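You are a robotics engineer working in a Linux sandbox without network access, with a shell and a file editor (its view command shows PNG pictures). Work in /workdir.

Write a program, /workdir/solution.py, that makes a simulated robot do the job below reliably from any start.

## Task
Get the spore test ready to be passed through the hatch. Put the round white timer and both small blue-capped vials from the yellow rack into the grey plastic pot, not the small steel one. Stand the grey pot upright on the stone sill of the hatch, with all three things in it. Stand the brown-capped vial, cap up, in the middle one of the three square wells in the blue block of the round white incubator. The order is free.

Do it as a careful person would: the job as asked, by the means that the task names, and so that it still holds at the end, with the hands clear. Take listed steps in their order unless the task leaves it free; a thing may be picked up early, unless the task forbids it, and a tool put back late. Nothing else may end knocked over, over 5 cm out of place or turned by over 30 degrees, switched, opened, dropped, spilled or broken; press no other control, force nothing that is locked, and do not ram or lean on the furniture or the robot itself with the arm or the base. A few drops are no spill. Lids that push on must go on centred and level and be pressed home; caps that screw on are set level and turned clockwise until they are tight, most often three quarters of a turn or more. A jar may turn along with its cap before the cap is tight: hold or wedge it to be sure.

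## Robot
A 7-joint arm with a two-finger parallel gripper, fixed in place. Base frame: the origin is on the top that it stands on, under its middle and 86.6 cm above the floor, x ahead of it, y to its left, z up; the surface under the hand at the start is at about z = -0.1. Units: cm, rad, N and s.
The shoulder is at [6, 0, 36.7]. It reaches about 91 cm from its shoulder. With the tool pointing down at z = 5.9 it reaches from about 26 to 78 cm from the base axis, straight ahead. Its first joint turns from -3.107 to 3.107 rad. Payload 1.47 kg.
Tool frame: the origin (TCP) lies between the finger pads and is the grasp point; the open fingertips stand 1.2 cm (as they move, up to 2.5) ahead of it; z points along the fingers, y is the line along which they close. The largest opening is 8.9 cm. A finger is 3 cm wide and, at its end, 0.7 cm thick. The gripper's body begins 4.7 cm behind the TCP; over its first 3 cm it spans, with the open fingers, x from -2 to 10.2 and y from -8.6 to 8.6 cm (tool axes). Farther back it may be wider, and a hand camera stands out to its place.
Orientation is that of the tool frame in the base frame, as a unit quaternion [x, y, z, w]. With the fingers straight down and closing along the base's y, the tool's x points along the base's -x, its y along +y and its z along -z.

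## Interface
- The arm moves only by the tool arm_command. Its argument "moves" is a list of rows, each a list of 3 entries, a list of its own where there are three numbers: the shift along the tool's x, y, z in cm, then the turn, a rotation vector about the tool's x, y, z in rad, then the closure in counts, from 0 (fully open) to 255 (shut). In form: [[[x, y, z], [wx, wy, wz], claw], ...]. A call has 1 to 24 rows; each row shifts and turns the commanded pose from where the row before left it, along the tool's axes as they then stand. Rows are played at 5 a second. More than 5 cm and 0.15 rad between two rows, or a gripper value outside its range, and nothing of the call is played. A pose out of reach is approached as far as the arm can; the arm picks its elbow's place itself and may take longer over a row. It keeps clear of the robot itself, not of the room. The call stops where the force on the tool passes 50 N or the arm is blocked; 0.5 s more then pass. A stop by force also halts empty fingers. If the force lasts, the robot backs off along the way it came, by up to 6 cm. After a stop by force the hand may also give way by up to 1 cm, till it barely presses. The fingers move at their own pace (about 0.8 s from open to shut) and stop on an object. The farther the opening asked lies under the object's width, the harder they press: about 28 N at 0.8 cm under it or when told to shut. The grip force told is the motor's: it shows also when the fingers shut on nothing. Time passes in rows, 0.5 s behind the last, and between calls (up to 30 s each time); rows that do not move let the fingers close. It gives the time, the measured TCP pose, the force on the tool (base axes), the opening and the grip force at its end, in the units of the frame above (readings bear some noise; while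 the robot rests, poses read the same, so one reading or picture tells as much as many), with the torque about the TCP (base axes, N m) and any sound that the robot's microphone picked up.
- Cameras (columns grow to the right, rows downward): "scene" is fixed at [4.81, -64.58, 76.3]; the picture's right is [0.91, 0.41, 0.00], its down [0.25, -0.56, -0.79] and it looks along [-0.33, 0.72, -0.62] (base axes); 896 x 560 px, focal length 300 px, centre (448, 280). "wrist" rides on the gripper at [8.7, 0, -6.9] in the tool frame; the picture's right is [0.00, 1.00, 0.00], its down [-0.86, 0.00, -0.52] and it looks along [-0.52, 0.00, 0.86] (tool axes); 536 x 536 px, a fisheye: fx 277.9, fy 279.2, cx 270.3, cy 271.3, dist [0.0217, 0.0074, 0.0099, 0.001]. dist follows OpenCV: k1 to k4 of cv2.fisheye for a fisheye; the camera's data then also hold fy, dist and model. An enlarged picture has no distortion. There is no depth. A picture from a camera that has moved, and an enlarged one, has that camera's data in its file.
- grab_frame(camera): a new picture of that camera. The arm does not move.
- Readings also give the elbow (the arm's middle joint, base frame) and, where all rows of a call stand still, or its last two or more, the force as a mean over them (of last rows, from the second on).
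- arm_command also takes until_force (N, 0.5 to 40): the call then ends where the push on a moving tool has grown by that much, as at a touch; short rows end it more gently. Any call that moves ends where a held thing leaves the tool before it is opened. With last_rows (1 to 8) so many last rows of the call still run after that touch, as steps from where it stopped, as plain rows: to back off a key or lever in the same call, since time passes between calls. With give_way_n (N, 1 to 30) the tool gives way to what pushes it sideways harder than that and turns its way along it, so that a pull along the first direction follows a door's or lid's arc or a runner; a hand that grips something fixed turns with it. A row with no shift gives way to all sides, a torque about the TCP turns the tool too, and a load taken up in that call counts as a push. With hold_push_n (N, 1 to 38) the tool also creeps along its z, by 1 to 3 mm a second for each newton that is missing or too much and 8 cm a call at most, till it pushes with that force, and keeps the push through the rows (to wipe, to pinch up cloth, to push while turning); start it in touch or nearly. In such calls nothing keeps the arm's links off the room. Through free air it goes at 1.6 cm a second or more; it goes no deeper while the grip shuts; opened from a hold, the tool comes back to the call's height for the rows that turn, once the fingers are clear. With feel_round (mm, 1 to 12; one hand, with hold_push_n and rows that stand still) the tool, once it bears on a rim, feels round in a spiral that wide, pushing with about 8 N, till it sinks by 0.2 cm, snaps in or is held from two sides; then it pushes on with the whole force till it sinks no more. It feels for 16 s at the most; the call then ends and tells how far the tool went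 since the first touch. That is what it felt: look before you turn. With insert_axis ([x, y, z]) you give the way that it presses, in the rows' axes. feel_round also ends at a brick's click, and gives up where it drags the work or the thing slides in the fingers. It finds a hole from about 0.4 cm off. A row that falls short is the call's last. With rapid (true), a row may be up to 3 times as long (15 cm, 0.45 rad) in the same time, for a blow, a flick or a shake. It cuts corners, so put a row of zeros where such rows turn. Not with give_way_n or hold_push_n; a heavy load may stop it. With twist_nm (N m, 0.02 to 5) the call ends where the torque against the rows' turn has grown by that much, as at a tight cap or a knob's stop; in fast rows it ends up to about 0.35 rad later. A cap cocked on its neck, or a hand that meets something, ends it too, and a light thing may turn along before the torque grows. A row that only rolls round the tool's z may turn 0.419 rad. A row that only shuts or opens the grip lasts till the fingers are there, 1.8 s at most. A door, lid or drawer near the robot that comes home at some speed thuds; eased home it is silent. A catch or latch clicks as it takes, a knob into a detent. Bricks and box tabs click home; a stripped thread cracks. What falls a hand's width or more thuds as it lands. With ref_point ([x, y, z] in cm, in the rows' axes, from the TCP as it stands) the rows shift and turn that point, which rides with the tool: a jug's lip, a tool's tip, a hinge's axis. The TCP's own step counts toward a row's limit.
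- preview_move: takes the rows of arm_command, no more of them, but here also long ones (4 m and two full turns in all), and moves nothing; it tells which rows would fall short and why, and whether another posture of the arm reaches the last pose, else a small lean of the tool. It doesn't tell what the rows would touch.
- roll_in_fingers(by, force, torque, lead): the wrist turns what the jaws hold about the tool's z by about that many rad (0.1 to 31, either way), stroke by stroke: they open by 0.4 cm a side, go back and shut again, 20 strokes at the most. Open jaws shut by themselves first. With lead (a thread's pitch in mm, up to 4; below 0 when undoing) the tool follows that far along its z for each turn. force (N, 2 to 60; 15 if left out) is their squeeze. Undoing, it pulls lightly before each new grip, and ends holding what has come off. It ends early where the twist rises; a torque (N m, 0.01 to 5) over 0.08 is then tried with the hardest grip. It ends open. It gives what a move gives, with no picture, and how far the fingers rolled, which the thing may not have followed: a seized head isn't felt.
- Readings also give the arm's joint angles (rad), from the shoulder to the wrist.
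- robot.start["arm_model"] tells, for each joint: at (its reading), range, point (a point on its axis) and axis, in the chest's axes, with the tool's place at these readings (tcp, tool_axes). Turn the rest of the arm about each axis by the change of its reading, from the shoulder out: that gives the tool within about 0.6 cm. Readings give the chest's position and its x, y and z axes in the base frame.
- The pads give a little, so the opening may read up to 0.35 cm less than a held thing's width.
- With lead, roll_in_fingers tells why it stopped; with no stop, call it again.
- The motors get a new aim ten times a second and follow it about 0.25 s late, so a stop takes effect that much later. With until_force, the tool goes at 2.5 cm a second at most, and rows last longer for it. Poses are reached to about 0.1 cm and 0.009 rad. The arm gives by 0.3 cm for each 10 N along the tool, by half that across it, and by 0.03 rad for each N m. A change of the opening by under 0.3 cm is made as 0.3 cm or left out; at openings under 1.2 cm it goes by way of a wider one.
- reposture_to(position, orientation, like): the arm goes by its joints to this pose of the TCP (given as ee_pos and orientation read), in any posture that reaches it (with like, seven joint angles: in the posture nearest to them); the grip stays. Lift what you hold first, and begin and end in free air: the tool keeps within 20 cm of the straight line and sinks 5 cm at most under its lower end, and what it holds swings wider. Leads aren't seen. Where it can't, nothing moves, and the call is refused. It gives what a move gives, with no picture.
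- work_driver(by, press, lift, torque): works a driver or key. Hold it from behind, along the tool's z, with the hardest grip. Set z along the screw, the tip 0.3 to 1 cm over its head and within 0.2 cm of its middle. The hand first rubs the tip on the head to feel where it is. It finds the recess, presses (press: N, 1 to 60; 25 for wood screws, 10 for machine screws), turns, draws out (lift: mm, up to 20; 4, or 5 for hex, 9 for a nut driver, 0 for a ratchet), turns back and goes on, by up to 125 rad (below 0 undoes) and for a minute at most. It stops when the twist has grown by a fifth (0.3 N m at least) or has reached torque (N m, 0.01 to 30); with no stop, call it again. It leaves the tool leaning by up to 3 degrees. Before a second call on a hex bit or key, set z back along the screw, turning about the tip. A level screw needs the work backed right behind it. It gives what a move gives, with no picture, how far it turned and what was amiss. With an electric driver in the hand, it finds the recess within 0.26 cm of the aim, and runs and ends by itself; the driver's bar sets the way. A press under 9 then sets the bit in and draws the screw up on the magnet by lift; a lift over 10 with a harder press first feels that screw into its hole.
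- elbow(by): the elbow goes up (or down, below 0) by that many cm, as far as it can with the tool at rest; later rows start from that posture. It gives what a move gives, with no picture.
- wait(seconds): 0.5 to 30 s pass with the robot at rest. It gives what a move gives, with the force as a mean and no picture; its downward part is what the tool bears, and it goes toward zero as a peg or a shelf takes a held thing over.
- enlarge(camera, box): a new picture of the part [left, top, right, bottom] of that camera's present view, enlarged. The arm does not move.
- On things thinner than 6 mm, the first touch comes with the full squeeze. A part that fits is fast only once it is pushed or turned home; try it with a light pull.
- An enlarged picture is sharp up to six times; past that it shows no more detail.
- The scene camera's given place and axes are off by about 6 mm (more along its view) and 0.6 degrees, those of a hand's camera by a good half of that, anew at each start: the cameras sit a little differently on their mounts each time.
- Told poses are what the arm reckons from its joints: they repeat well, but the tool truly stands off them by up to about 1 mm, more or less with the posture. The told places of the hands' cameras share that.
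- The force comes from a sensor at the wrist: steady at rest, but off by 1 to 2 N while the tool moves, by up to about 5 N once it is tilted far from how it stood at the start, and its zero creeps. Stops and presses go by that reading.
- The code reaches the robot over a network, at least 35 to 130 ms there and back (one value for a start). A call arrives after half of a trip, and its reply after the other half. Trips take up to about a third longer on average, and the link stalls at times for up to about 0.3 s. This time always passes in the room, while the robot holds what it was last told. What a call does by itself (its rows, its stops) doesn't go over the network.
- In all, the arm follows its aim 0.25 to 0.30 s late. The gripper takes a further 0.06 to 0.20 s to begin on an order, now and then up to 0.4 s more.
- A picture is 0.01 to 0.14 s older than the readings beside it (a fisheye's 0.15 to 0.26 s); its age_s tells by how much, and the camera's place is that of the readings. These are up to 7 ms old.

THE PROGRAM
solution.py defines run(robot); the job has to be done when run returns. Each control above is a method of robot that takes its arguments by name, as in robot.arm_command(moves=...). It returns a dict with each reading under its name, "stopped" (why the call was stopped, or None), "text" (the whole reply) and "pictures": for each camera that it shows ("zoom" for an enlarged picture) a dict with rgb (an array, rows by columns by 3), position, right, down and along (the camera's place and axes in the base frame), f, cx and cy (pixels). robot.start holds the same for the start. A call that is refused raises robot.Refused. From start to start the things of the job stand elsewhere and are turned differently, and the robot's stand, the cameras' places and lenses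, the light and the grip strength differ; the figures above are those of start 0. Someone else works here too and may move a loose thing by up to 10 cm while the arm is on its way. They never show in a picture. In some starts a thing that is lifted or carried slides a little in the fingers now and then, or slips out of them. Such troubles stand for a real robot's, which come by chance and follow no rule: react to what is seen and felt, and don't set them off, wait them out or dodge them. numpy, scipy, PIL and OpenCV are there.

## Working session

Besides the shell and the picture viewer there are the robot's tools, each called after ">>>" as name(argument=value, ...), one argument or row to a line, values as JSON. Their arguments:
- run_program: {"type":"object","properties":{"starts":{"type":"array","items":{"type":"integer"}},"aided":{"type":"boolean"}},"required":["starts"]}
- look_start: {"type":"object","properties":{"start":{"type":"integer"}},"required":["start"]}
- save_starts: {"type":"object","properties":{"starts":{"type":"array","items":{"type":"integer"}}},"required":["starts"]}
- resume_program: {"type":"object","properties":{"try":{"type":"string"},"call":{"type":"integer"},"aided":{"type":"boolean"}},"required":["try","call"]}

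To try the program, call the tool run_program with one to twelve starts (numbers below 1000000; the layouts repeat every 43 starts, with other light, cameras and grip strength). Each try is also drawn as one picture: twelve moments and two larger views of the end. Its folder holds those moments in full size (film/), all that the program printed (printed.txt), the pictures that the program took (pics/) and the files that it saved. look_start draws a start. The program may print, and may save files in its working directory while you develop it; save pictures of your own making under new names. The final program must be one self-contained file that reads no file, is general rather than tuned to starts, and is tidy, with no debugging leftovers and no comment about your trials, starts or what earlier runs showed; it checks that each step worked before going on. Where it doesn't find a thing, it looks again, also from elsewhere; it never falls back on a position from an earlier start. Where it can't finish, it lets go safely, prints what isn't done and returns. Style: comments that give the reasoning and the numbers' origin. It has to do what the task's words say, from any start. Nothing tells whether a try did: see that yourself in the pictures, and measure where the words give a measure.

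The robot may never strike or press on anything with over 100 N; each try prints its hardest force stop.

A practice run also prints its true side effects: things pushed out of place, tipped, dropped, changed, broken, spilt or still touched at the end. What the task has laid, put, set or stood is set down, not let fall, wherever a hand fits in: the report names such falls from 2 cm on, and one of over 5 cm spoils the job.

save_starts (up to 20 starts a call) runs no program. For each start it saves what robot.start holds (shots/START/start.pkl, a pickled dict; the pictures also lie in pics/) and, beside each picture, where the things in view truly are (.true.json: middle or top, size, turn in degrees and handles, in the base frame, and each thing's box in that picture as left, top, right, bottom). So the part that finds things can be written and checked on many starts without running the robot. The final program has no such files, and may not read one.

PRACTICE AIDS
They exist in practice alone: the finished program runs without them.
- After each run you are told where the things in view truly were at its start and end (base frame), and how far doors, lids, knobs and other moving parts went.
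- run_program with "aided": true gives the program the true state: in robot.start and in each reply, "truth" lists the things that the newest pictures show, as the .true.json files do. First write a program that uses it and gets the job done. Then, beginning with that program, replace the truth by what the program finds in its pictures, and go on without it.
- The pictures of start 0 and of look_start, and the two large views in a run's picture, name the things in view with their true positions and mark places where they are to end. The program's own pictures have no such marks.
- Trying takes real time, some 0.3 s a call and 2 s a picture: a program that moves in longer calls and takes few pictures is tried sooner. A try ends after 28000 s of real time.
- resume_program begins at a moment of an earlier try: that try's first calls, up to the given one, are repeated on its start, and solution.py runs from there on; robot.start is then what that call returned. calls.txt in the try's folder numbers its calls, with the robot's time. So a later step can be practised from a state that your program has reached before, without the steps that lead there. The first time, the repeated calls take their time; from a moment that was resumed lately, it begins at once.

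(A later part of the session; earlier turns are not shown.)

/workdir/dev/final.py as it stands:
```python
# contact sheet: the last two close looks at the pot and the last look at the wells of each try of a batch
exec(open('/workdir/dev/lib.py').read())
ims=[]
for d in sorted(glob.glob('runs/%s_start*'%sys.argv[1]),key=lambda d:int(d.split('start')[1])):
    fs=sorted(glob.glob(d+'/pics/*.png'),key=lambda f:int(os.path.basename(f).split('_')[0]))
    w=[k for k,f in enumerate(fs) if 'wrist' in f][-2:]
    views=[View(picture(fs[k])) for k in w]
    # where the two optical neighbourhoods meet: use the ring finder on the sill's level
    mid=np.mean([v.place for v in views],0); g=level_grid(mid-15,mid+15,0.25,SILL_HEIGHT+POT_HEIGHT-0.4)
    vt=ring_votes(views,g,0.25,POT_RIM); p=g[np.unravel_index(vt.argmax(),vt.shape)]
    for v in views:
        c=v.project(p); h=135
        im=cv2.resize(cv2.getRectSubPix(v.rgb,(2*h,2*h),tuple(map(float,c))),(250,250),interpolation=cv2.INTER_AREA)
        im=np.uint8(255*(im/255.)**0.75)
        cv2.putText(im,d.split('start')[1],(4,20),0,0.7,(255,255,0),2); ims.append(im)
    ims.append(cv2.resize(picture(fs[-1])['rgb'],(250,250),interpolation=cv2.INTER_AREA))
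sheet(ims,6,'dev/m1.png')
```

View /workdir/dev/m1.png

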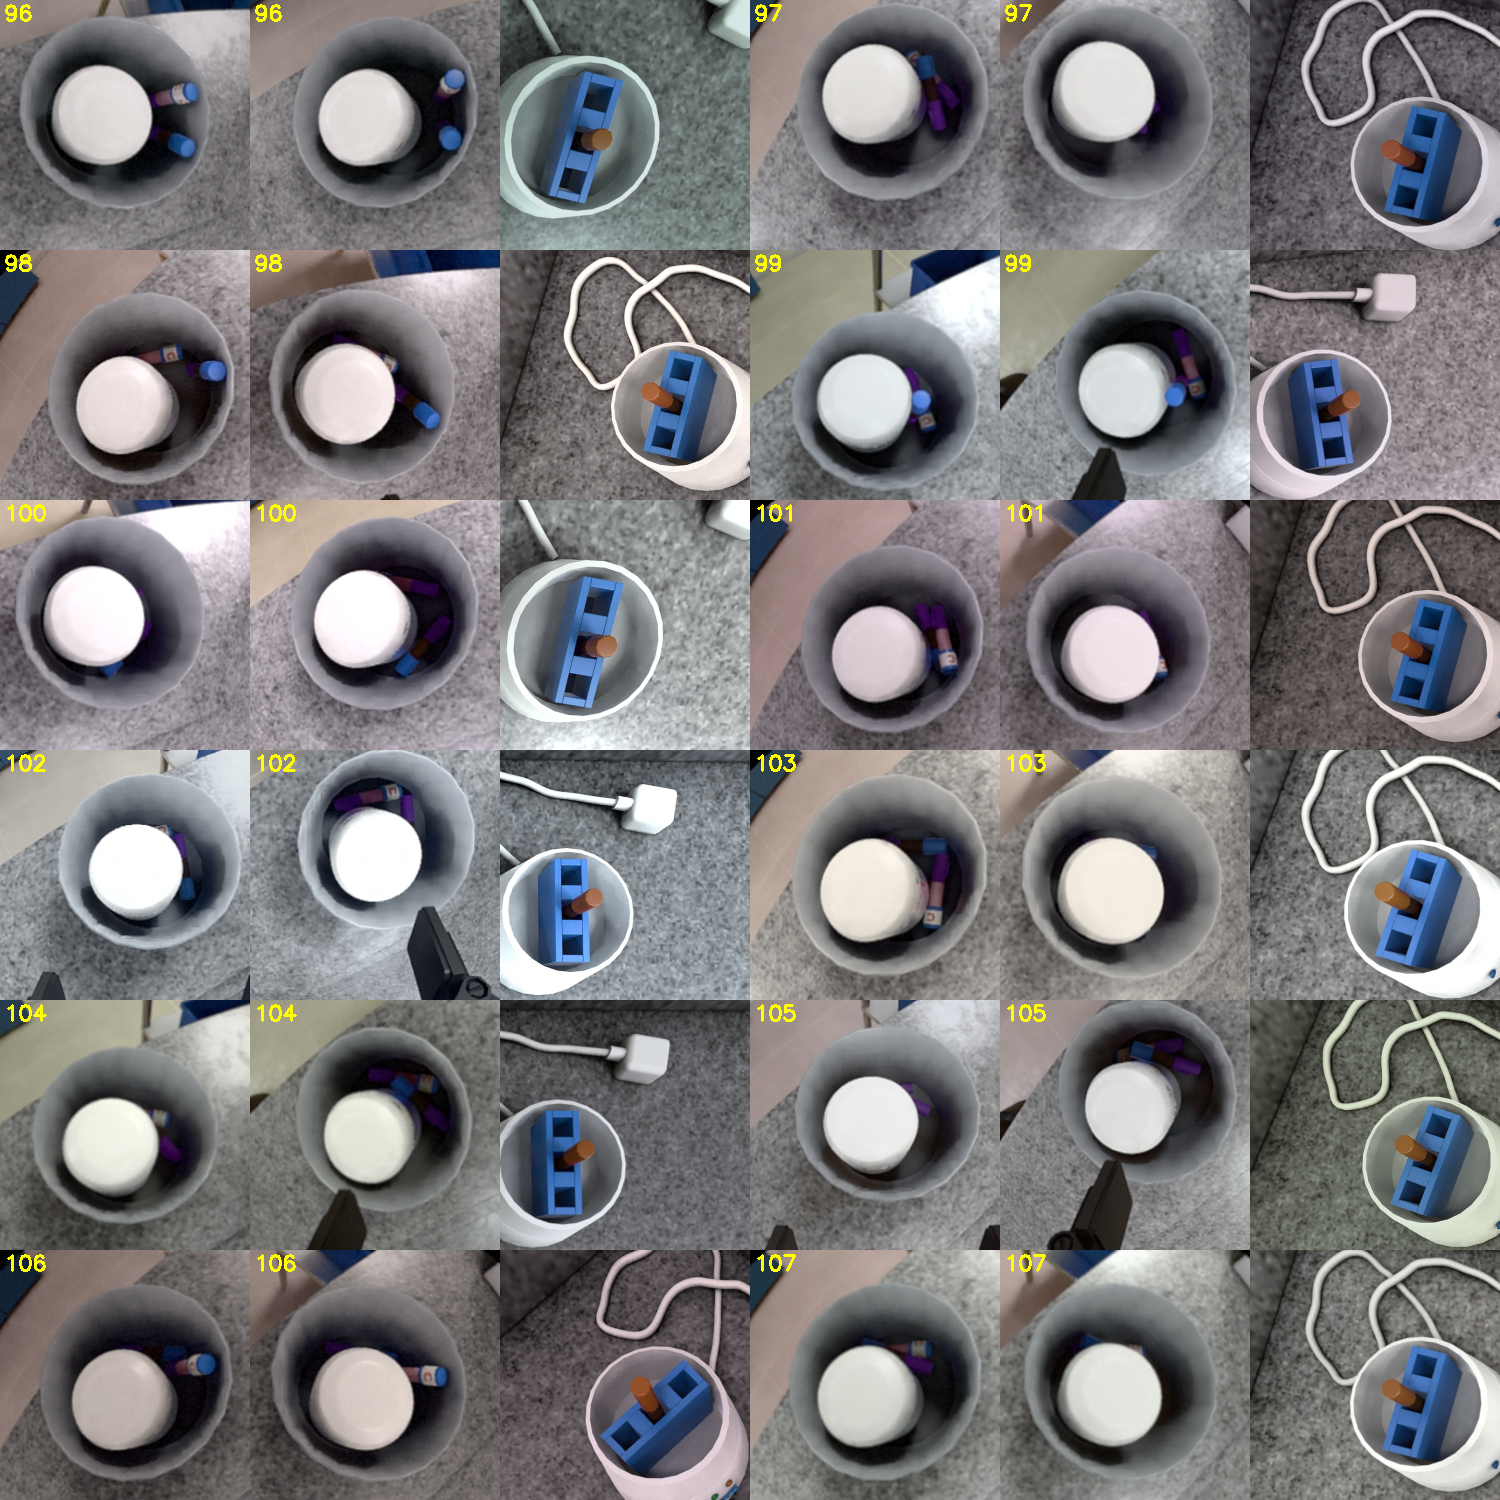

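View /workdir/runs/033_start105/film.png

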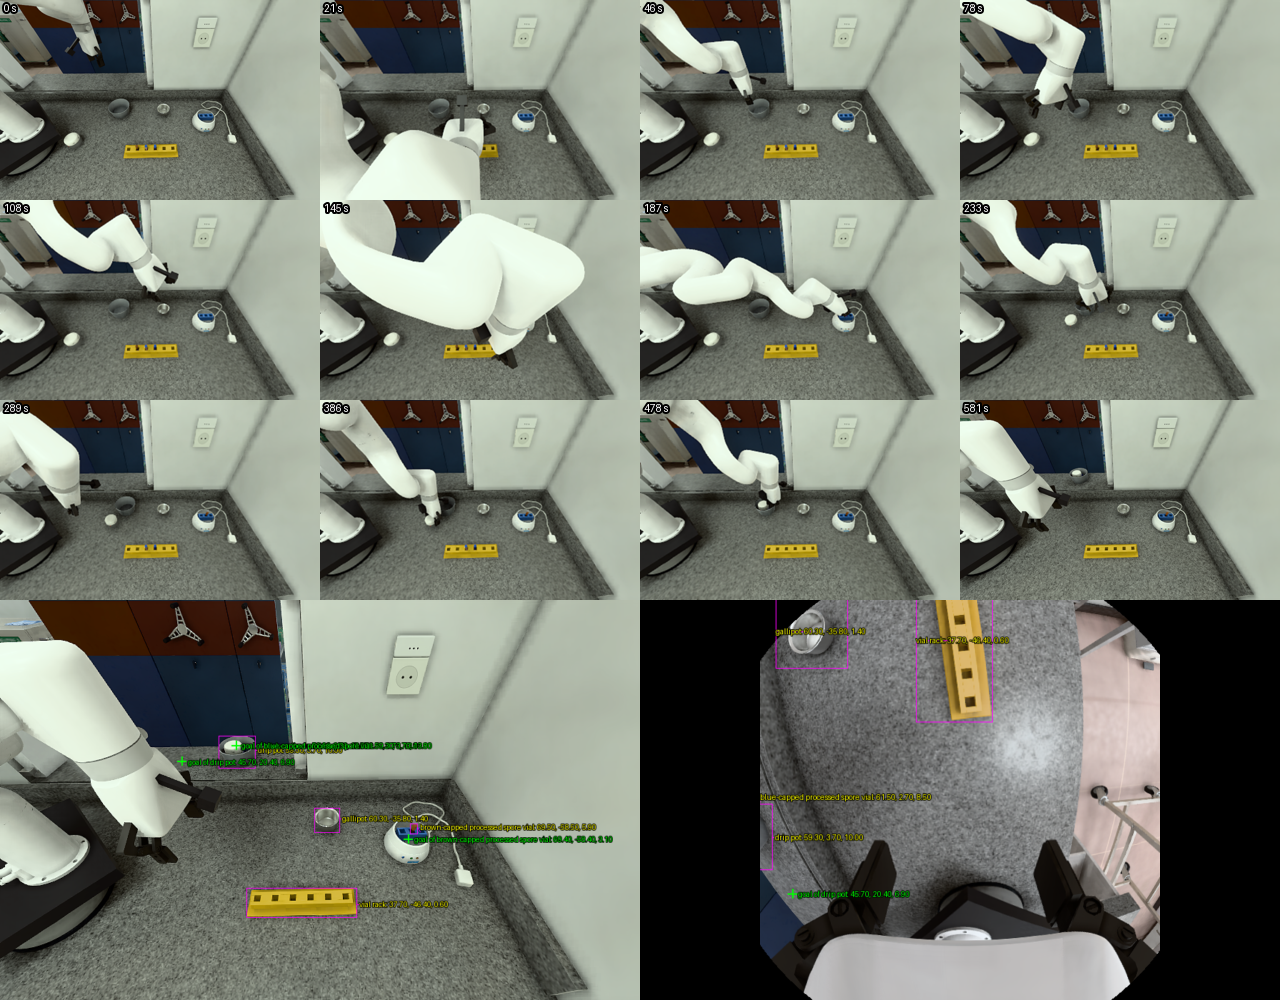

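```bash
cd /workdir && md5sum solution.py /tmp/final_v2.py && grep -n -i -E "#.*\b(start [0-9]|trial|earlier run|tuned|debug)" solution.py; grep -n "print(" solution.py
```

```text
19afd514a8df131901a2868512fb7990  solution.py
19afd514a8df131901a2868512fb7990  /tmp/final_v2.py
1697:            print(f"Not done: the {kind.name} wasn't found.")
1699:            print(f"Not done: the {vial.name} doesn't stand in the middle well.")
1701:            print(f"Not done: the {thing.name} isn't in the grey pot.")
1704:                print(f"Not done: the {pot.name} doesn't stand on the sill.")
1721:                print(f"Looking again: {trouble}.")
```

>>> run_program(
  starts=[108,109,110,111,112,113,114,115,116,117,118,119],
)

```text
start 108: the program ran to its end; ended at 740 s after 420 calls; force stops 0; side effects: none; picture: runs/034_start108/film.png
truly, at the start (base frame, cm): kitchen timer middle [19.2, -28.7, 1.7], turned 0.0 degrees; drip pot middle [38.3, -26.7, 3.0], turned 126.0 degrees; blue-capped control spore vial middle [32.3, -45.0, 3.3], turned -51.0 degrees; blue-capped processed spore vial middle [35.0, -48.3, 3.3], turned -51.0 degrees; hatch sill top [44.5, 19.7, 7.7], turned -51.0 degrees; brown-capped processed spore vial middle [29.7, -41.7, 3.3], turned -51.0 degrees; dial middle [19.2, -28.7, 4.7], turned to 0.0 degrees (shut 0.0, open 355.0); vial rack middle [33.7, -46.7, 1.4], turned -51.0 degrees; gallipot middle [56.7, -37.1, 2.2], turned -51.0 degrees
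truly, at the end (base frame, cm): drip pot middle [58.4, 1.7, 10.8], turned 92.0 degrees; blue-capped processed spore vial middle [58.0, -2.3, 10.9], turned -5.0 degrees; hatch sill top [44.5, 19.7, 7.7], turned -51.0 degrees; brown-capped processed spore vial middle [64.8, -60.0, 6.7], turned -36.0 degrees; incubator middle well top [64.9, -60.0, 3.9], turned -51.0 degrees; vial rack middle [33.7, -46.7, 1.4], turned -51.0 degrees; gallipot middle [56.7, -37.1, 2.2], turned -51.0 degrees
truly, parts that move: dial turns from 0 (shut) to 355 (open) degrees: 0 at the start, 0 to 0.4 on the way, 0.4 at the end; sealer jaw turns from 0 (shut) to 36 (open) degrees: 36 at the start, 36 to 36 on the way, 36 at the end
Looking again: lifting the timer failed (stopped in row 6: the held thing left the tool; the commanded pose is now the measured one).
Looking again: lifting the blue-capped vial failed (stopped in row 6: the held thing left the tool; the commanded pose is now the measured one).

start 109: the program ran to its end; ended at 411 s after 235 calls; force stops 0; side effects: none; picture: runs/034_start109/film.png
truly, at the start (base frame, cm): kitchen timer middle [25.5, -15.8, 0.8], turned 119.0 degrees; drip pot middle [41.7, -8.6, 2.1], turned -60.0 degrees; blue-capped control spore vial middle [30.6, -40.0, 2.5], turned -45.0 degrees; blue-capped processed spore vial middle [33.6, -43.0, 2.5], turned -45.0 degrees; hatch sill top [36.1, 25.7, 6.9], turned -45.0 degrees; brown-capped processed spore vial middle [27.7, -37.0, 2.5], turned -45.0 degrees; incubator middle well top [64.5, -51.6, 3.1], turned -45.0 degrees; dial middle [25.5, -15.8, 3.9], turned to 0.0 degrees (shut 0.0, open 355.0); gallipot middle [54.1, -29.6, 1.3], turned -45.0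 degrees; vial rack middle [32.1, -41.5, 0.6], turned -45.0 degrees
truly, at the end (base frame, cm): drip pot middle [51.3, 9.8, 9.9], turned -53.0 degrees; hatch sill top [36.1, 25.7, 6.9], turned -45.0 degrees; brown-capped processed spore vial middle [64.4, -51.7, 5.9], turned -29.0 degrees; incubator middle well top [64.5, -51.6, 3.1], turned -45.0 degrees; vial rack middle [32.1, -41.5, 0.6], turned -45.0 degrees; gallipot middle [54.1, -29.6, 1.3], turned -45.0 degrees
truly, parts that move: dial turns from 0 (shut) to 355 (open) degrees: 0 at the start, 0 to 1 on the way, 0.9 at the end; sealer jaw turns from 0 (shut) to 36 (open) degrees: 36 at the start, 36 to 36 on the way, 36 at the end

start 110: the program ran to its end; ended at 433 s after 248 calls; force stops 0; side effects: none; picture: runs/034_start110/film.png
truly, at the start (base frame, cm): kitchen timer middle [40.7, -20.1, 1.6], turned -163.0 degrees; drip pot middle [35.6, -4.3, 2.9], turned 17.0 degrees; blue-capped control spore vial middle [33.5, -38.4, 3.3], turned -42.0 degrees; blue-capped processed spore vial middle [36.6, -41.2, 3.3], turned -42.0 degrees; hatch sill top [34.9, 27.5, 7.7], turned -42.0 degrees; brown-capped processed spore vial middle [30.3, -35.6, 3.3], turned -42.0 degrees; incubator middle well top [68.1, -47.9, 3.9], turned -42.0 degrees; vial rack middle [35.0, -39.8, 1.4], turned -42.0 degrees; dial middle [40.7, -20.1, 4.7], turned to 0.0 degrees (shut 0.0, open 355.0)
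truly, at the end (base frame, cm): kitchen timer middle [49.8, 13.6, 9.8], turned 174.0 degrees; drip pot middle [50.7, 12.4, 10.7], turned -8.0 degrees; blue-capped control spore vial middle [53.6, 11.6, 8.6], turned -12.0 degrees; blue-capped processed spore vial middle [50.6, 8.1, 10.8], turned -50.0 degrees; hatch sill top [34.9, 27.5, 7.7], turned -42.0 degrees; brown-capped processed spore vial middle [68.1, -47.9, 6.7], turned -10.0 degrees; incubator middle well top [68.1, -47.9, 3.9], turned -42.0 degrees; vial rack middle [35.0, -39.8, 1.4], turned -42.0 degrees; gallipot middle [56.3, -26.6, 2.1], turned -42.0 degrees
truly, parts that move: dial turns from 0 (shut) to 355 (open) degrees: 0 at the start, 0 to 0 on the way, 0 at the end; hatch right bolt slides from 0 (shut) to 40 (open) mm: 0 at the start, 0 to 0 on the way, 0 at the end

start 111: the program ran to its end; ended at 540 s after 336 calls; force stops 0; side effects: none; picture: runs/034_start111/film.png
truly, at the start (base frame, cm): kitchen timer middle [25.3, -5.1, 1.4], turned -153.0 degrees; drip pot middle [44.5, -2.8, 2.7], turned -59.0 degrees; blue-capped control spore vial middle [43.3, -35.1, 3.1], turned -42.0 degrees; blue-capped processed spore vial middle [46.4, -37.9, 3.1], turned -42.0 degrees; hatch sill top [44.8, 30.8, 7.5], turned -42.0 degrees; brown-capped processed spore vial middle [40.1, -32.3, 3.1], turned -42.0 degrees; incubator middle well top [77.8, -44.7, 3.7], turned -42.0 degrees; vial rack middle [44.8, -36.5, 1.2], turned -42.0 degrees
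truly, at the end (base frame, cm): drip pot middle [61.1, 15.2, 10.5], turned -104.0 degrees; blue-capped processed spore vial middle [62.1, 12.5, 10.7], turned -53.0 degrees; hatch sill top [44.8, 30.8, 7.5], turned -42.0 degrees; brown-capped processed spore vial middle [77.7, -44.6, 6.5], turned -27.0 degrees; incubator middle well top [77.8, -44.7, 3.7], turned -42.0 degrees; vial rack middle [44.8, -36.5, 1.2], turned -42.0 degrees; gallipot middle [66.1, -23.3, 1.9], turned -42.0 degrees
truly, parts that move: dial turns from 0 (shut) to 355 (open) degrees: 0 at the start, 0 to 1.9 on the way, 0.9 at the end; sealer jaw turns from 0 (shut) to 36 (open) degrees: 36 at the start, 36 to 36 on the way, 36 at the end
Looking again: the fingers met something beside the timer.

start 112: the program ran to its end; ended at 410 s after 236 calls; force stops 0; side effects: none; picture: runs/034_start112/film.png
truly, at the start (base frame, cm): kitchen timer middle [7.8, -28.7, 1.4], turned 173.0 degrees; drip pot middle [33.3, -18.2, 2.7], turned 130.0 degrees; blue-capped control spore vial middle [24.9, -40.9, 3.1], turned -51.0 degrees; blue-capped processed spore vial middle [27.6, -44.2, 3.1], turned -51.0 degrees; hatch sill top [37.0, 23.9, 7.5], turned -51.0 degrees; brown-capped processed spore vial middle [22.3, -37.6, 3.1], turned -51.0 degrees; incubator middle well top [57.5, -55.9, 3.7], turned -51.0 degrees; vial rack middle [26.2, -42.5, 1.2], turned -51.0 degrees; gallipot middle [49.3, -32.9, 1.9], turned -51.0 degrees; dial middle [7.8, -28.7, 4.5], turned to 0.0 degrees (shut 0.0, open 355.0); spore incubator middle [57.5, -55.9, 3.2], turned -51.0 degrees
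truly, at the end (base frame, cm): drip pot middle [50.5, 6.1, 10.5], turned 54.0 degrees; blue-capped control spore vial middle [50.8, 2.6, 10.7], turned -72.0 degrees; blue-capped processed spore vial middle [48.7, 3.3, 10.7], turned -114.0 degrees; hatch sill top [37.0, 23.9, 7.5], turned -51.0 degrees; brown-capped processed spore vial middle [57.4, -55.9, 6.5], turned -35.0 degrees; incubator middle well top [57.5, -55.9, 3.7], turned -51.0 degrees; vial rack middle [26.2, -42.5, 1.2], turned -51.0 degrees; gallipot middle [49.3, -32.9, 1.9], turned -51.0 degrees
truly, parts that move: dial turns from 0 (shut) to 355 (open) degrees: 0 at the start, 0 to 0.1 on the way, 0 at the end; sealer jaw turns from 0 (shut) to 36 (open) degrees: 36 at the start, 36 to 36 on the way, 36 at the end

start 113: the program ran to its end; ended at 401 s after 238 calls; force stops 0; side effects: none; picture: runs/034_start113/film.png
truly, at the start (base frame, cm): kitchen timer middle [18.9, -16.8, 1.5], turned -147.0 degrees; drip pot middle [52.1, -19.2, 2.8], turned -130.0 degrees; blue-capped control spore vial middle [36.5, -44.2, 3.2], turned -44.0 degrees; blue-capped processed spore vial middle [39.6, -47.1, 3.2], turned -44.0 degrees; hatch sill top [40.3, 21.6, 7.6], turned -44.0 degrees; brown-capped processed spore vial middle [33.5, -41.2, 3.2], turned -44.0 degrees; incubator middle well top [70.7, -54.9, 3.8], turned -44.0 degrees; dial middle [18.9, -16.8, 4.6], turned to 0.0 degrees (shut 0.0, open 355.0); vial rack middle [38.0, -45.6, 1.3], turned -44.0 degrees; gallipot middle [59.7, -33.2, 2.0], turned -44.0 degrees
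truly, at the end (base frame, cm): kitchen timer middle [55.4, 6.8, 9.7], turned -153.0 degrees; drip pot middle [55.9, 5.6, 10.6], turned -104.0 degrees; hatch sill top [40.3, 21.6, 7.6], turned -44.0 degrees; brown-capped processed spore vial middle [70.6, -54.9, 6.6], turned -23.0 degrees; incubator middle well top [70.7, -54.9, 3.8], turned -44.0 degrees; vial rack middle [38.0, -45.6, 1.3], turned -44.0 degrees; gallipot middle [59.7, -33.2, 2.0], turned -44.0 degrees
truly, parts that move: dial turns from 0 (shut) to 355 (open) degrees: 0 at the start, 0 to 0.3 on the way, 0.3 at the end; sealer jaw turns from 0 (shut) to 36 (open) degrees: 36 at the start, 36 to 36 on the way, 36 at the end

start 114: the program ran to its end; ended at 396 s after 239 calls; force stops 0; side effects: none; picture: runs/034_start114/film.png
truly, at the start (base frame, cm): kitchen timer middle [21.5, -44.1, 1.7], turned -99.0 degrees; drip pot middle [30.7, 2.1, 3.0], turned 67.0 degrees; blue-capped control spore vial middle [34.1, -37.2, 3.4], turned -40.0 degrees; blue-capped processed spore vial middle [37.3, -39.9, 3.4], turned -40.0 degrees; hatch sill top [33.3, 28.7, 7.8], turned -40.0 degrees; brown-capped processed spore vial middle [30.8, -34.5, 3.4], turned -40.0 degrees; incubator middle well top [68.9, -45.5, 4.0], turned -40.0 degrees; gallipot middle [56.5, -24.6, 2.2], turned -40.0 degrees; vial rack middle [35.7, -38.5, 1.5], turned -40.0 degrees
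truly, at the end (base frame, cm): kitchen timer middle [51.0, 13.4, 9.9], turned -55.0 degrees; drip pot middle [49.9, 13.6, 10.8], turned 50.0 degrees; hatch sill top [33.3, 28.7, 7.8], turned -40.0 degrees; brown-capped processed spore vial middle [68.9, -45.6, 6.8], turned -9.0 degrees; incubator middle well top [68.9, -45.5, 4.0], turned -40.0 degrees; vial rack middle [35.7, -38.5, 1.5], turned -40.0 degrees; gallipot middle [56.5, -24.6, 2.2], turned -40.0 degrees
truly, parts that move: dial turns from 0 (shut) to 355 (open) degrees: 0 at the start, 0 to 0 on the way, 0 at the end; sealer jaw turns from 0 (shut) to 36 (open) degrees: 36 at the start, 36 to 36 on the way, 36 at the end

start 115: the program ran to its end; ended at 389 s after 238 calls; force stops 0; side effects: none; picture: runs/034_start115/film.png
truly, at the start (base frame, cm): kitchen timer middle [17.7, -15.7, 1.6], turned -49.0 degrees; drip pot middle [42.8, -11.7, 2.9], turned 12.0 degrees; blue-capped control spore vial middle [31.0, -37.4, 3.3], turned -48.0 degrees; blue-capped processed spore vial middle [33.8, -40.5, 3.3], turned -48.0 degrees; hatch sill top [39.0, 28.0, 7.7], turned -48.0 degrees; brown-capped processed spore vial middle [28.2, -34.3, 3.3], turned -48.0 degrees; incubator middle well top [64.4, -50.3, 3.9], turned -48.0 degrees; vial rack middle [32.4, -38.9, 1.4], turned -48.0 degrees; dial middle [17.7, -15.7, 4.7], turned to 0.0 degrees (shut 0.0, open 355.0)
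truly, at the end (base frame, cm): kitchen timer middle [53.3, 11.7, 9.8], turned -28.0 degrees; drip pot middle [53.8, 10.8, 10.7], turned 7.0 degrees; blue-capped control spore vial middle [54.5, 6.7, 10.9], turned -13.0 degrees; hatch sill top [39.0, 28.0, 7.7], turned -48.0 degrees; brown-capped processed spore vial middle [64.3, -50.4, 6.7], turned -32.0 degrees; incubator middle well top [64.4, -50.3, 3.9], turned -48.0 degrees; vial rack middle [32.4, -38.9, 1.4], turned -48.0 degrees; gallipot middle [54.8, -27.9, 2.1], turned -48.0 degrees
truly, parts that move: dial turns from 0 (shut) to 355 (open) degrees: 0 at the start, 0 to 0.8 on the way, 0.7 at the end; sealer jaw turns from 0 (shut) to 36 (open) degrees: 36 at the start, 36 to 36 on the way, 36 at the end

start 116: the program ran to its end; ended at 384 s after 239 calls; force stops 0; side effects: none; picture: runs/034_start116/film.png
truly, at the start (base frame, cm): kitchen timer middle [6.2, -25.1, 1.3], turned -149.0 degrees; drip pot middle [47.4, -7.1, 2.6], turned -63.0 degrees; blue-capped control spore vial middle [34.3, -36.0, 3.0], turned -45.0 degrees; blue-capped processed spore vial middle [37.3, -39.0, 3.0], turned -45.0 degrees; hatch sill top [39.5, 29.7, 7.4], turned -45.0 degrees; brown-capped processed spore vial middle [31.4, -33.0, 3.0], turned -45.0 degrees; incubator middle well top [68.3, -47.5, 3.6], turned -45.0 degrees; vial rack middle [35.8, -37.5, 1.1], turned -45.0 degrees; dial middle [6.2, -25.1, 4.4], turned to 0.0 degrees (shut 0.0, open 355.0)
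truly, at the end (base frame, cm): drip pot middle [54.9, 14.0, 10.4], turned -57.0 degrees; brown-capped processed spore vial middle [68.3, -47.5, 6.4], turned 117.0 degrees; incubator middle well top [68.3, -47.5, 3.6], turned -45.0 degrees; vial rack middle [35.8, -37.5, 1.1], turned -45.0 degrees; gallipot middle [57.8, -25.5, 1.8], turned -45.0 degrees
truly, parts that move: dial turns from 0 (shut) to 355 (open) degrees: 0 at the start, 0 to 0.3 on the way, 0.3 at the end; sealer jaw turns from 0 (shut) to 36 (open) degrees: 36 at the start, 36 to 36 on the way, 36 at the end

start 117: the program ran to its end; ended at 558 s after 339 calls; force stops 0; side effects: blue-capped control spore vial was let fall 4 cm into its place; picture: runs/034_start117/film.png
truly, at the start (base frame, cm): kitchen timer middle [11.9, -18.7, 1.7], turned -80.0 degrees; drip pot middle [28.7, 9.5, 3.0], turned 20.0 degrees; blue-capped control spore vial middle [48.4, -4.2, 3.4], turned 2.0 degrees; blue-capped processed spore vial middle [52.6, -4.1, 3.4], turned 2.0 degrees; hatch sill top [3.9, 44.4, 7.8], turned 2.0 degrees; brown-capped processed spore vial middle [44.2, -4.3, 3.4], turned 2.0 degrees; vial rack middle [50.5, -4.1, 1.5], turned 2.0 degrees; dial middle [11.9, -18.7, 4.8], turned to 0.0 degrees (shut 0.0, open 355.0)
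truly, at the end (base frame, cm): drip pot middle [26.4, 44.6, 10.8], turned 8.0 degrees; hatch sill top [3.9, 44.4, 7.8], turned 2.0 degrees; brown-capped processed spore vial middle [79.9, 12.7, 6.8], turned 17.0 degrees; incubator middle well top [80.0, 12.8, 4.0], turned 2.0 degrees; vial rack middle [50.5, -4.1, 1.5], turned 2.0 degrees; gallipot middle [56.7, 20.1, 2.2], turned 2.0 degrees
truly, parts that move: dial turns from 0 (shut) to 355 (open) degrees: 0 at the start, 0 to 0.8 on the way, 0.8 at the end; sealer jaw turns from 0 (shut) to 36 (open) degrees: 36 at the start, 36 to 36 on the way, 36 at the end
Looking again: a move didn't get there (the held thing left the tool; the commanded pose is now the measured one).

start 118: the program ran to its end; ended at 409 s after 245 calls; force stops 0; side effects: none; picture: runs/034_start118/film.png
truly, at the start (base frame, cm): kitchen timer middle [32.2, 2.5, 1.2], turned 7.0 degrees; drip pot middle [52.3, -13.1, 2.5], turned -165.0 degrees; blue-capped control spore vial middle [33.2, -34.8, 2.8], turned -51.0 degrees; blue-capped processed spore vial middle [35.8, -38.1, 2.8], turned -51.0 degrees; hatch sill top [45.3, 30.0, 7.2], turned -51.0 degrees; brown-capped processed spore vial middle [30.5, -31.5, 2.8], turned -51.0 degrees; incubator middle well top [65.7, -49.8, 3.4], turned -51.0 degrees; dial middle [32.2, 2.5, 4.2], turned to 0.0 degrees (shut 0.0, open 355.0); hatch right bolt middle [61.1, -7.7, 56.7], slid to 0.0 (shut 0.0, open 4.0)
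truly, at the end (base frame, cm): kitchen timer middle [58.0, 12.4, 9.4], turned -9.0 degrees; drip pot middle [59.0, 12.0, 10.3], turned -151.0 degrees; blue-capped control spore vial middle [60.9, 10.2, 8.9], turned -43.0 degrees; hatch sill top [45.3, 30.0, 7.2], turned -51.0 degrees; brown-capped processed spore vial middle [65.7, -49.8, 6.2], turned -52.0 degrees; incubator middle well top [65.7, -49.8, 3.4], turned -51.0 degrees; vial rack middle [34.5, -36.4, 0.9], turned -51.0 degrees; gallipot middle [57.6, -26.9, 1.7], turned -51.0 degrees
truly, parts that move: dial turns from 0 (shut) to 355 (open) degrees: 0 at the start, 0 to 0 on the way, 0 at the end; hatch right bolt slides from 0 (shut) to 40 (open) mm: 0 at the start, 0 to 0 on the way, 0 at the end; hatch sash window slides from 0 (shut) to 474 (open) mm: 473.6 at the start, 473.6 to 473.6 on the way, 473.6 at the end

start 119: the program ran to its end; ended at 423 s after 245 calls; force stops 0; side effects: none; picture: runs/034_start119/film.png
truly, at the start (base frame, cm): kitchen timer middle [18.3, -27.8, 1.7], turned -36.0 degrees; drip pot middle [34.2, -12.4, 3.0], turned 8.0 degrees; blue-capped control spore vial middle [39.2, -37.7, 3.4], turned -41.0 degrees; blue-capped processed spore vial middle [42.3, -40.5, 3.4], turned -41.0 degrees; hatch sill top [39.9, 28.1, 7.8], turned -41.0 degrees; brown-capped processed spore vial middle [36.0, -35.0, 3.4], turned -41.0 degrees; incubator middle well top [73.8, -46.9, 4.0], turned -41.0 degrees; dial middle [18.3, -27.8, 4.7], turned to 0.0 degrees (shut 0.0, open 355.0); vial rack middle [40.7, -39.1, 1.5], turned -41.0 degrees
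truly, at the end (base frame, cm): drip pot middle [55.8, 13.4, 10.8], turned -4.0 degrees; hatch sill top [39.9, 28.1, 7.8], turned -41.0 degrees; brown-capped processed spore vial middle [73.7, -46.9, 6.8], turned -26.0 degrees; incubator middle well top [73.8, -46.9, 4.0], turned -41.0 degrees; vial rack middle [40.7, -39.1, 1.5], turned -41.0 degrees; gallipot middle [61.8, -25.7, 2.2], turned -41.0 degrees
truly, parts that move: dial turns from 0 (shut) to 355 (open) degrees: 0 at the start, 0 to 0.6 on the way, 0.6 at the end; sealer jaw turns from 0 (shut) to 36 (open) degrees: 36 at the start, 36 to 36 on the way, 36 at the end
```

```bash
cd /workdir && OMP_NUM_THREADS=1 python dev/final.py 034; ls runs/034_start117/pics | grep png | tr '\n' ' '; echo; ls runs/034_start111/pics | grep png | tr '\n' ' '; echo; awk '{printf "%s:%s:%s ", $1,$2,substr($4,1,3)}' runs/034_start117/calls.txt | cut -c1000-3600
```

```text
000_scene.png 000_wrist.png 003_wrist.png 007_wrist.png 012_wrist.png 017_wrist.png 022_wrist.png 025_wrist.png 029_zoom.png 032_zoom.png 036_wrist.png 040_wrist.png 045_wrist.png 050_wrist.png 062_wrist.png 067_zoom.png 074_zoom.png 079_zoom.png 083_zoom.png 089_zoom.png 093_zoom.png 097_zoom.png 103_zoom.png 107_zoom.png 114_zoom.png 118_zoom.png 126_zoom.png 136_zoom.png 142_wrist.png 146_wrist.png 158_wrist.png 161_wrist.png 166_wrist.png 170_wrist.png 173_wrist.png 176_wrist.png 180_zoom.png 183_zoom.png 186_wrist.png 190_wrist.png 194_wrist.png 198_wrist.png 202_wrist.png 205_zoom.png 209_zoom.png 213_zoom.png 217_zoom.png 223_zoom.png 226_zoom.png 229_zoom.png 235_zoom.png 238_zoom.png 244_wrist.png 248_wrist.png 255_wrist.png 263_wrist.png 268_zoom.png 272_zoom.png 280_wrist.png 288_zoom.png 293_zoom.png 297_zoom.png 303_wrist.png 311_zoom.png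 315_wrist.png 319_wrist.png 332_wrist.png 337_wrist.png 341_wrist.png 345_wrist.png 349_wrist.png 352_wrist.png 355_wrist.png 358_zoom.png 362_zoom.png 367_wrist.png 370_wrist.png 374_zoom.png 378_zoom.png 382_zoom.png 
000_scene.png 000_wrist.png 003_wrist.png 007_wrist.png 012_wrist.png 017_wrist.png 020_wrist.png 024_wrist.png 029_zoom.png 033_zoom.png 037_wrist.png 040_wrist.png 045_wrist.png 050_wrist.png 055_wrist.png 060_zoom.png 065_zoom.png 072_zoom.png 078_zoom.png 084_zoom.png 090_zoom.png 095_zoom.png 102_zoom.png 107_zoom.png 113_zoom.png 118_zoom.png 126_zoom.png 135_zoom.png 140_wrist.png 148_wrist.png 151_wrist.png 156_wrist.png 160_wrist.png 163_wrist.png 167_wrist.png 171_zoom.png 174_zoom.png 179_wrist.png 182_wrist.png 187_wrist.png 191_wrist.png 194_wrist.png 199_zoom.png 203_zoom.png 206_zoom.png 211_zoom.png 216_zoom.png 221_zoom.png 225_zoom.png 231_zoom.png 235_zoom.png 241_wrist.png 245_wrist.png 251_wrist.png 259_wrist.png 264_zoom.png 268_zoom.png 275_wrist.png 282_zoom.png 288_zoom.png 292_zoom.png 298_wrist.png 306_zoom.png 310_wrist.png 314_wrist.png 327_wrist.png 332_wrist.png 335_wrist.png 340_wrist.png 344_wrist.png 347_wrist.png 350_wrist.png 354_zoom.png 357_zoom.png 363_wrist.png 366_wrist.png 370_zoom.png 374_zoom.png 377_zoom.png 
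4.5:arm 84:156.3:rep 85:159.3:rep 86:160.5:rep 87:161.5:wai 88:161.6:enl 89:162.7:arm 90:165.7:arm 91:166.7:wai 92:166.8:enl 93:168.9:arm 94:169.7:arm 95:171.5:arm 96:173.4:rep 97:175.6:rep 98:176.7:wai 99:176.7:enl 100:177.8:arm 101:183.2:arm 102:185.8:arm 103:188.9:arm 104:189.9:arm 105:192.1:arm 106:193.2:wai 107:193.2:enl 108:195.8:arm 109:197.4:rep 110:199.7:rep 111:200.7:wai 112:200.8:gra 113:201.8:arm 114:206.4:arm 115:207.5:wai 116:207.5:gra 117:209.5:arm 118:210.3:arm 119:212.2:arm 120:214.8:rep 121:217.2:arm 122:219.8:arm 123:221.0:rep 124:222.2:arm 125:223.2:wai 126:223.3:gra 127:227.1:rep 128:228.1:wai 129:228.1:gra 130:230.8:rep 131:233.3:rep 132:234.4:wai 133:234.4:gra 134:236.9:rep 135:238.6:rep 136:239.6:wai 137:239.6:gra 138:241.9:rep 139:242.9:wai 140:243.0:gra 141:244.8:rep 142:245.8:wai 143:245.9:gra 144:251.6:rep 145:252.6:wai 146:252.7:enl 147:254.8:rep 148:255.8:wai 149:255.9:enl 150:259.9:rep 151:260.9:wai 152:261.0:gra 153:264.5:rep 154:265.6:wai 155:265.6:gra 156:268.1:rep 157:269.5:rep 158:270.5:wai 159:270.5:gra 160:272.6:rep 161:274.1:rep 162:275.2:wai 163:275.2:gra 164:283.4:rep 165:284.4:wai 166:284.4:gra 167:292.2:rep 168:293.2:wai 169:293.3:enl 170:294.8:rep 171:297.0:rep 172:298.0:wai 173:298.1:enl 174:302.0:rep 175:303.0:wai 176:303.0:enl 177:309.0:rep 178:310.4:rep 179:311.5:wai 180:311.5:enl 181:312.8:rep 182:317.4:rep 183:320.1:rep 184:321.2:wai 185:321.2:enl 186:324.2:rep 187:325.3:wai 188:325.3:enl 189:331.9:rep 190:332.9:wai 191:332.9:enl 192:336.4:rep 193:339.1:rep 194:341.9:rep 195:342.9:wai 196:343.0:enl 197:345.8:rep 198:346.8:wai 199:346.9:enl 200:353.2:arm 201:355.6:rep 202:357.1:rep 203:358.1:wai 204:358.2:gra 205:359.3:arm 206:362.9:arm 207:363.9:wai 208:364.0:gra 209:366.0:arm 210:366.8:arm 211:368.7:arm 212:370.5:rep 213:372.0:rep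 214:373.0:wai 215:373.1:gra 216:374.0:arm 217:379.4:arm 218:381.9:arm 219:383.1:arm 220:385.6:arm 221:386.7:wai 222:386.7:gra 223:389.3:arm 224:390.5:rep 225:392.2:rep 226:393.2:wai 227:393.3:enl 228:394.3:arm 229:397.5:arm 230:398.6:wai 231:398.6:enl 232:400.1:arm 233:400.9:arm 234:402.7:arm 235:405.6:rep 236:408.5:rep 237:409.6:wai 238:409.6:gra 239:410.6:arm 240:415.9:arm 241:417.7:arm 242:419.2:arm 243:421.4:arm 244:422.5:wai 245:422.5:enl 246:425.1:arm 247:427.0:rep 248:429.7:rep 249:430.7:wai 250:430.8:enl 251:431.9:arm 252:434.9:arm 253:435.9:wai 254:436.0:enl 255:437.5:arm 256:438.3:arm 257:440.1:arm 258:441.7:rep 259:442.8:wai 260:442.8:gra 261:443.8:arm 262:449.2:arm 263:452.0:arm 264:453.2:arm 265:455.4:arm 266:456.4:wai 267:456.4:enl 268:458.3:arm 269:460.6:rep 270:4
```

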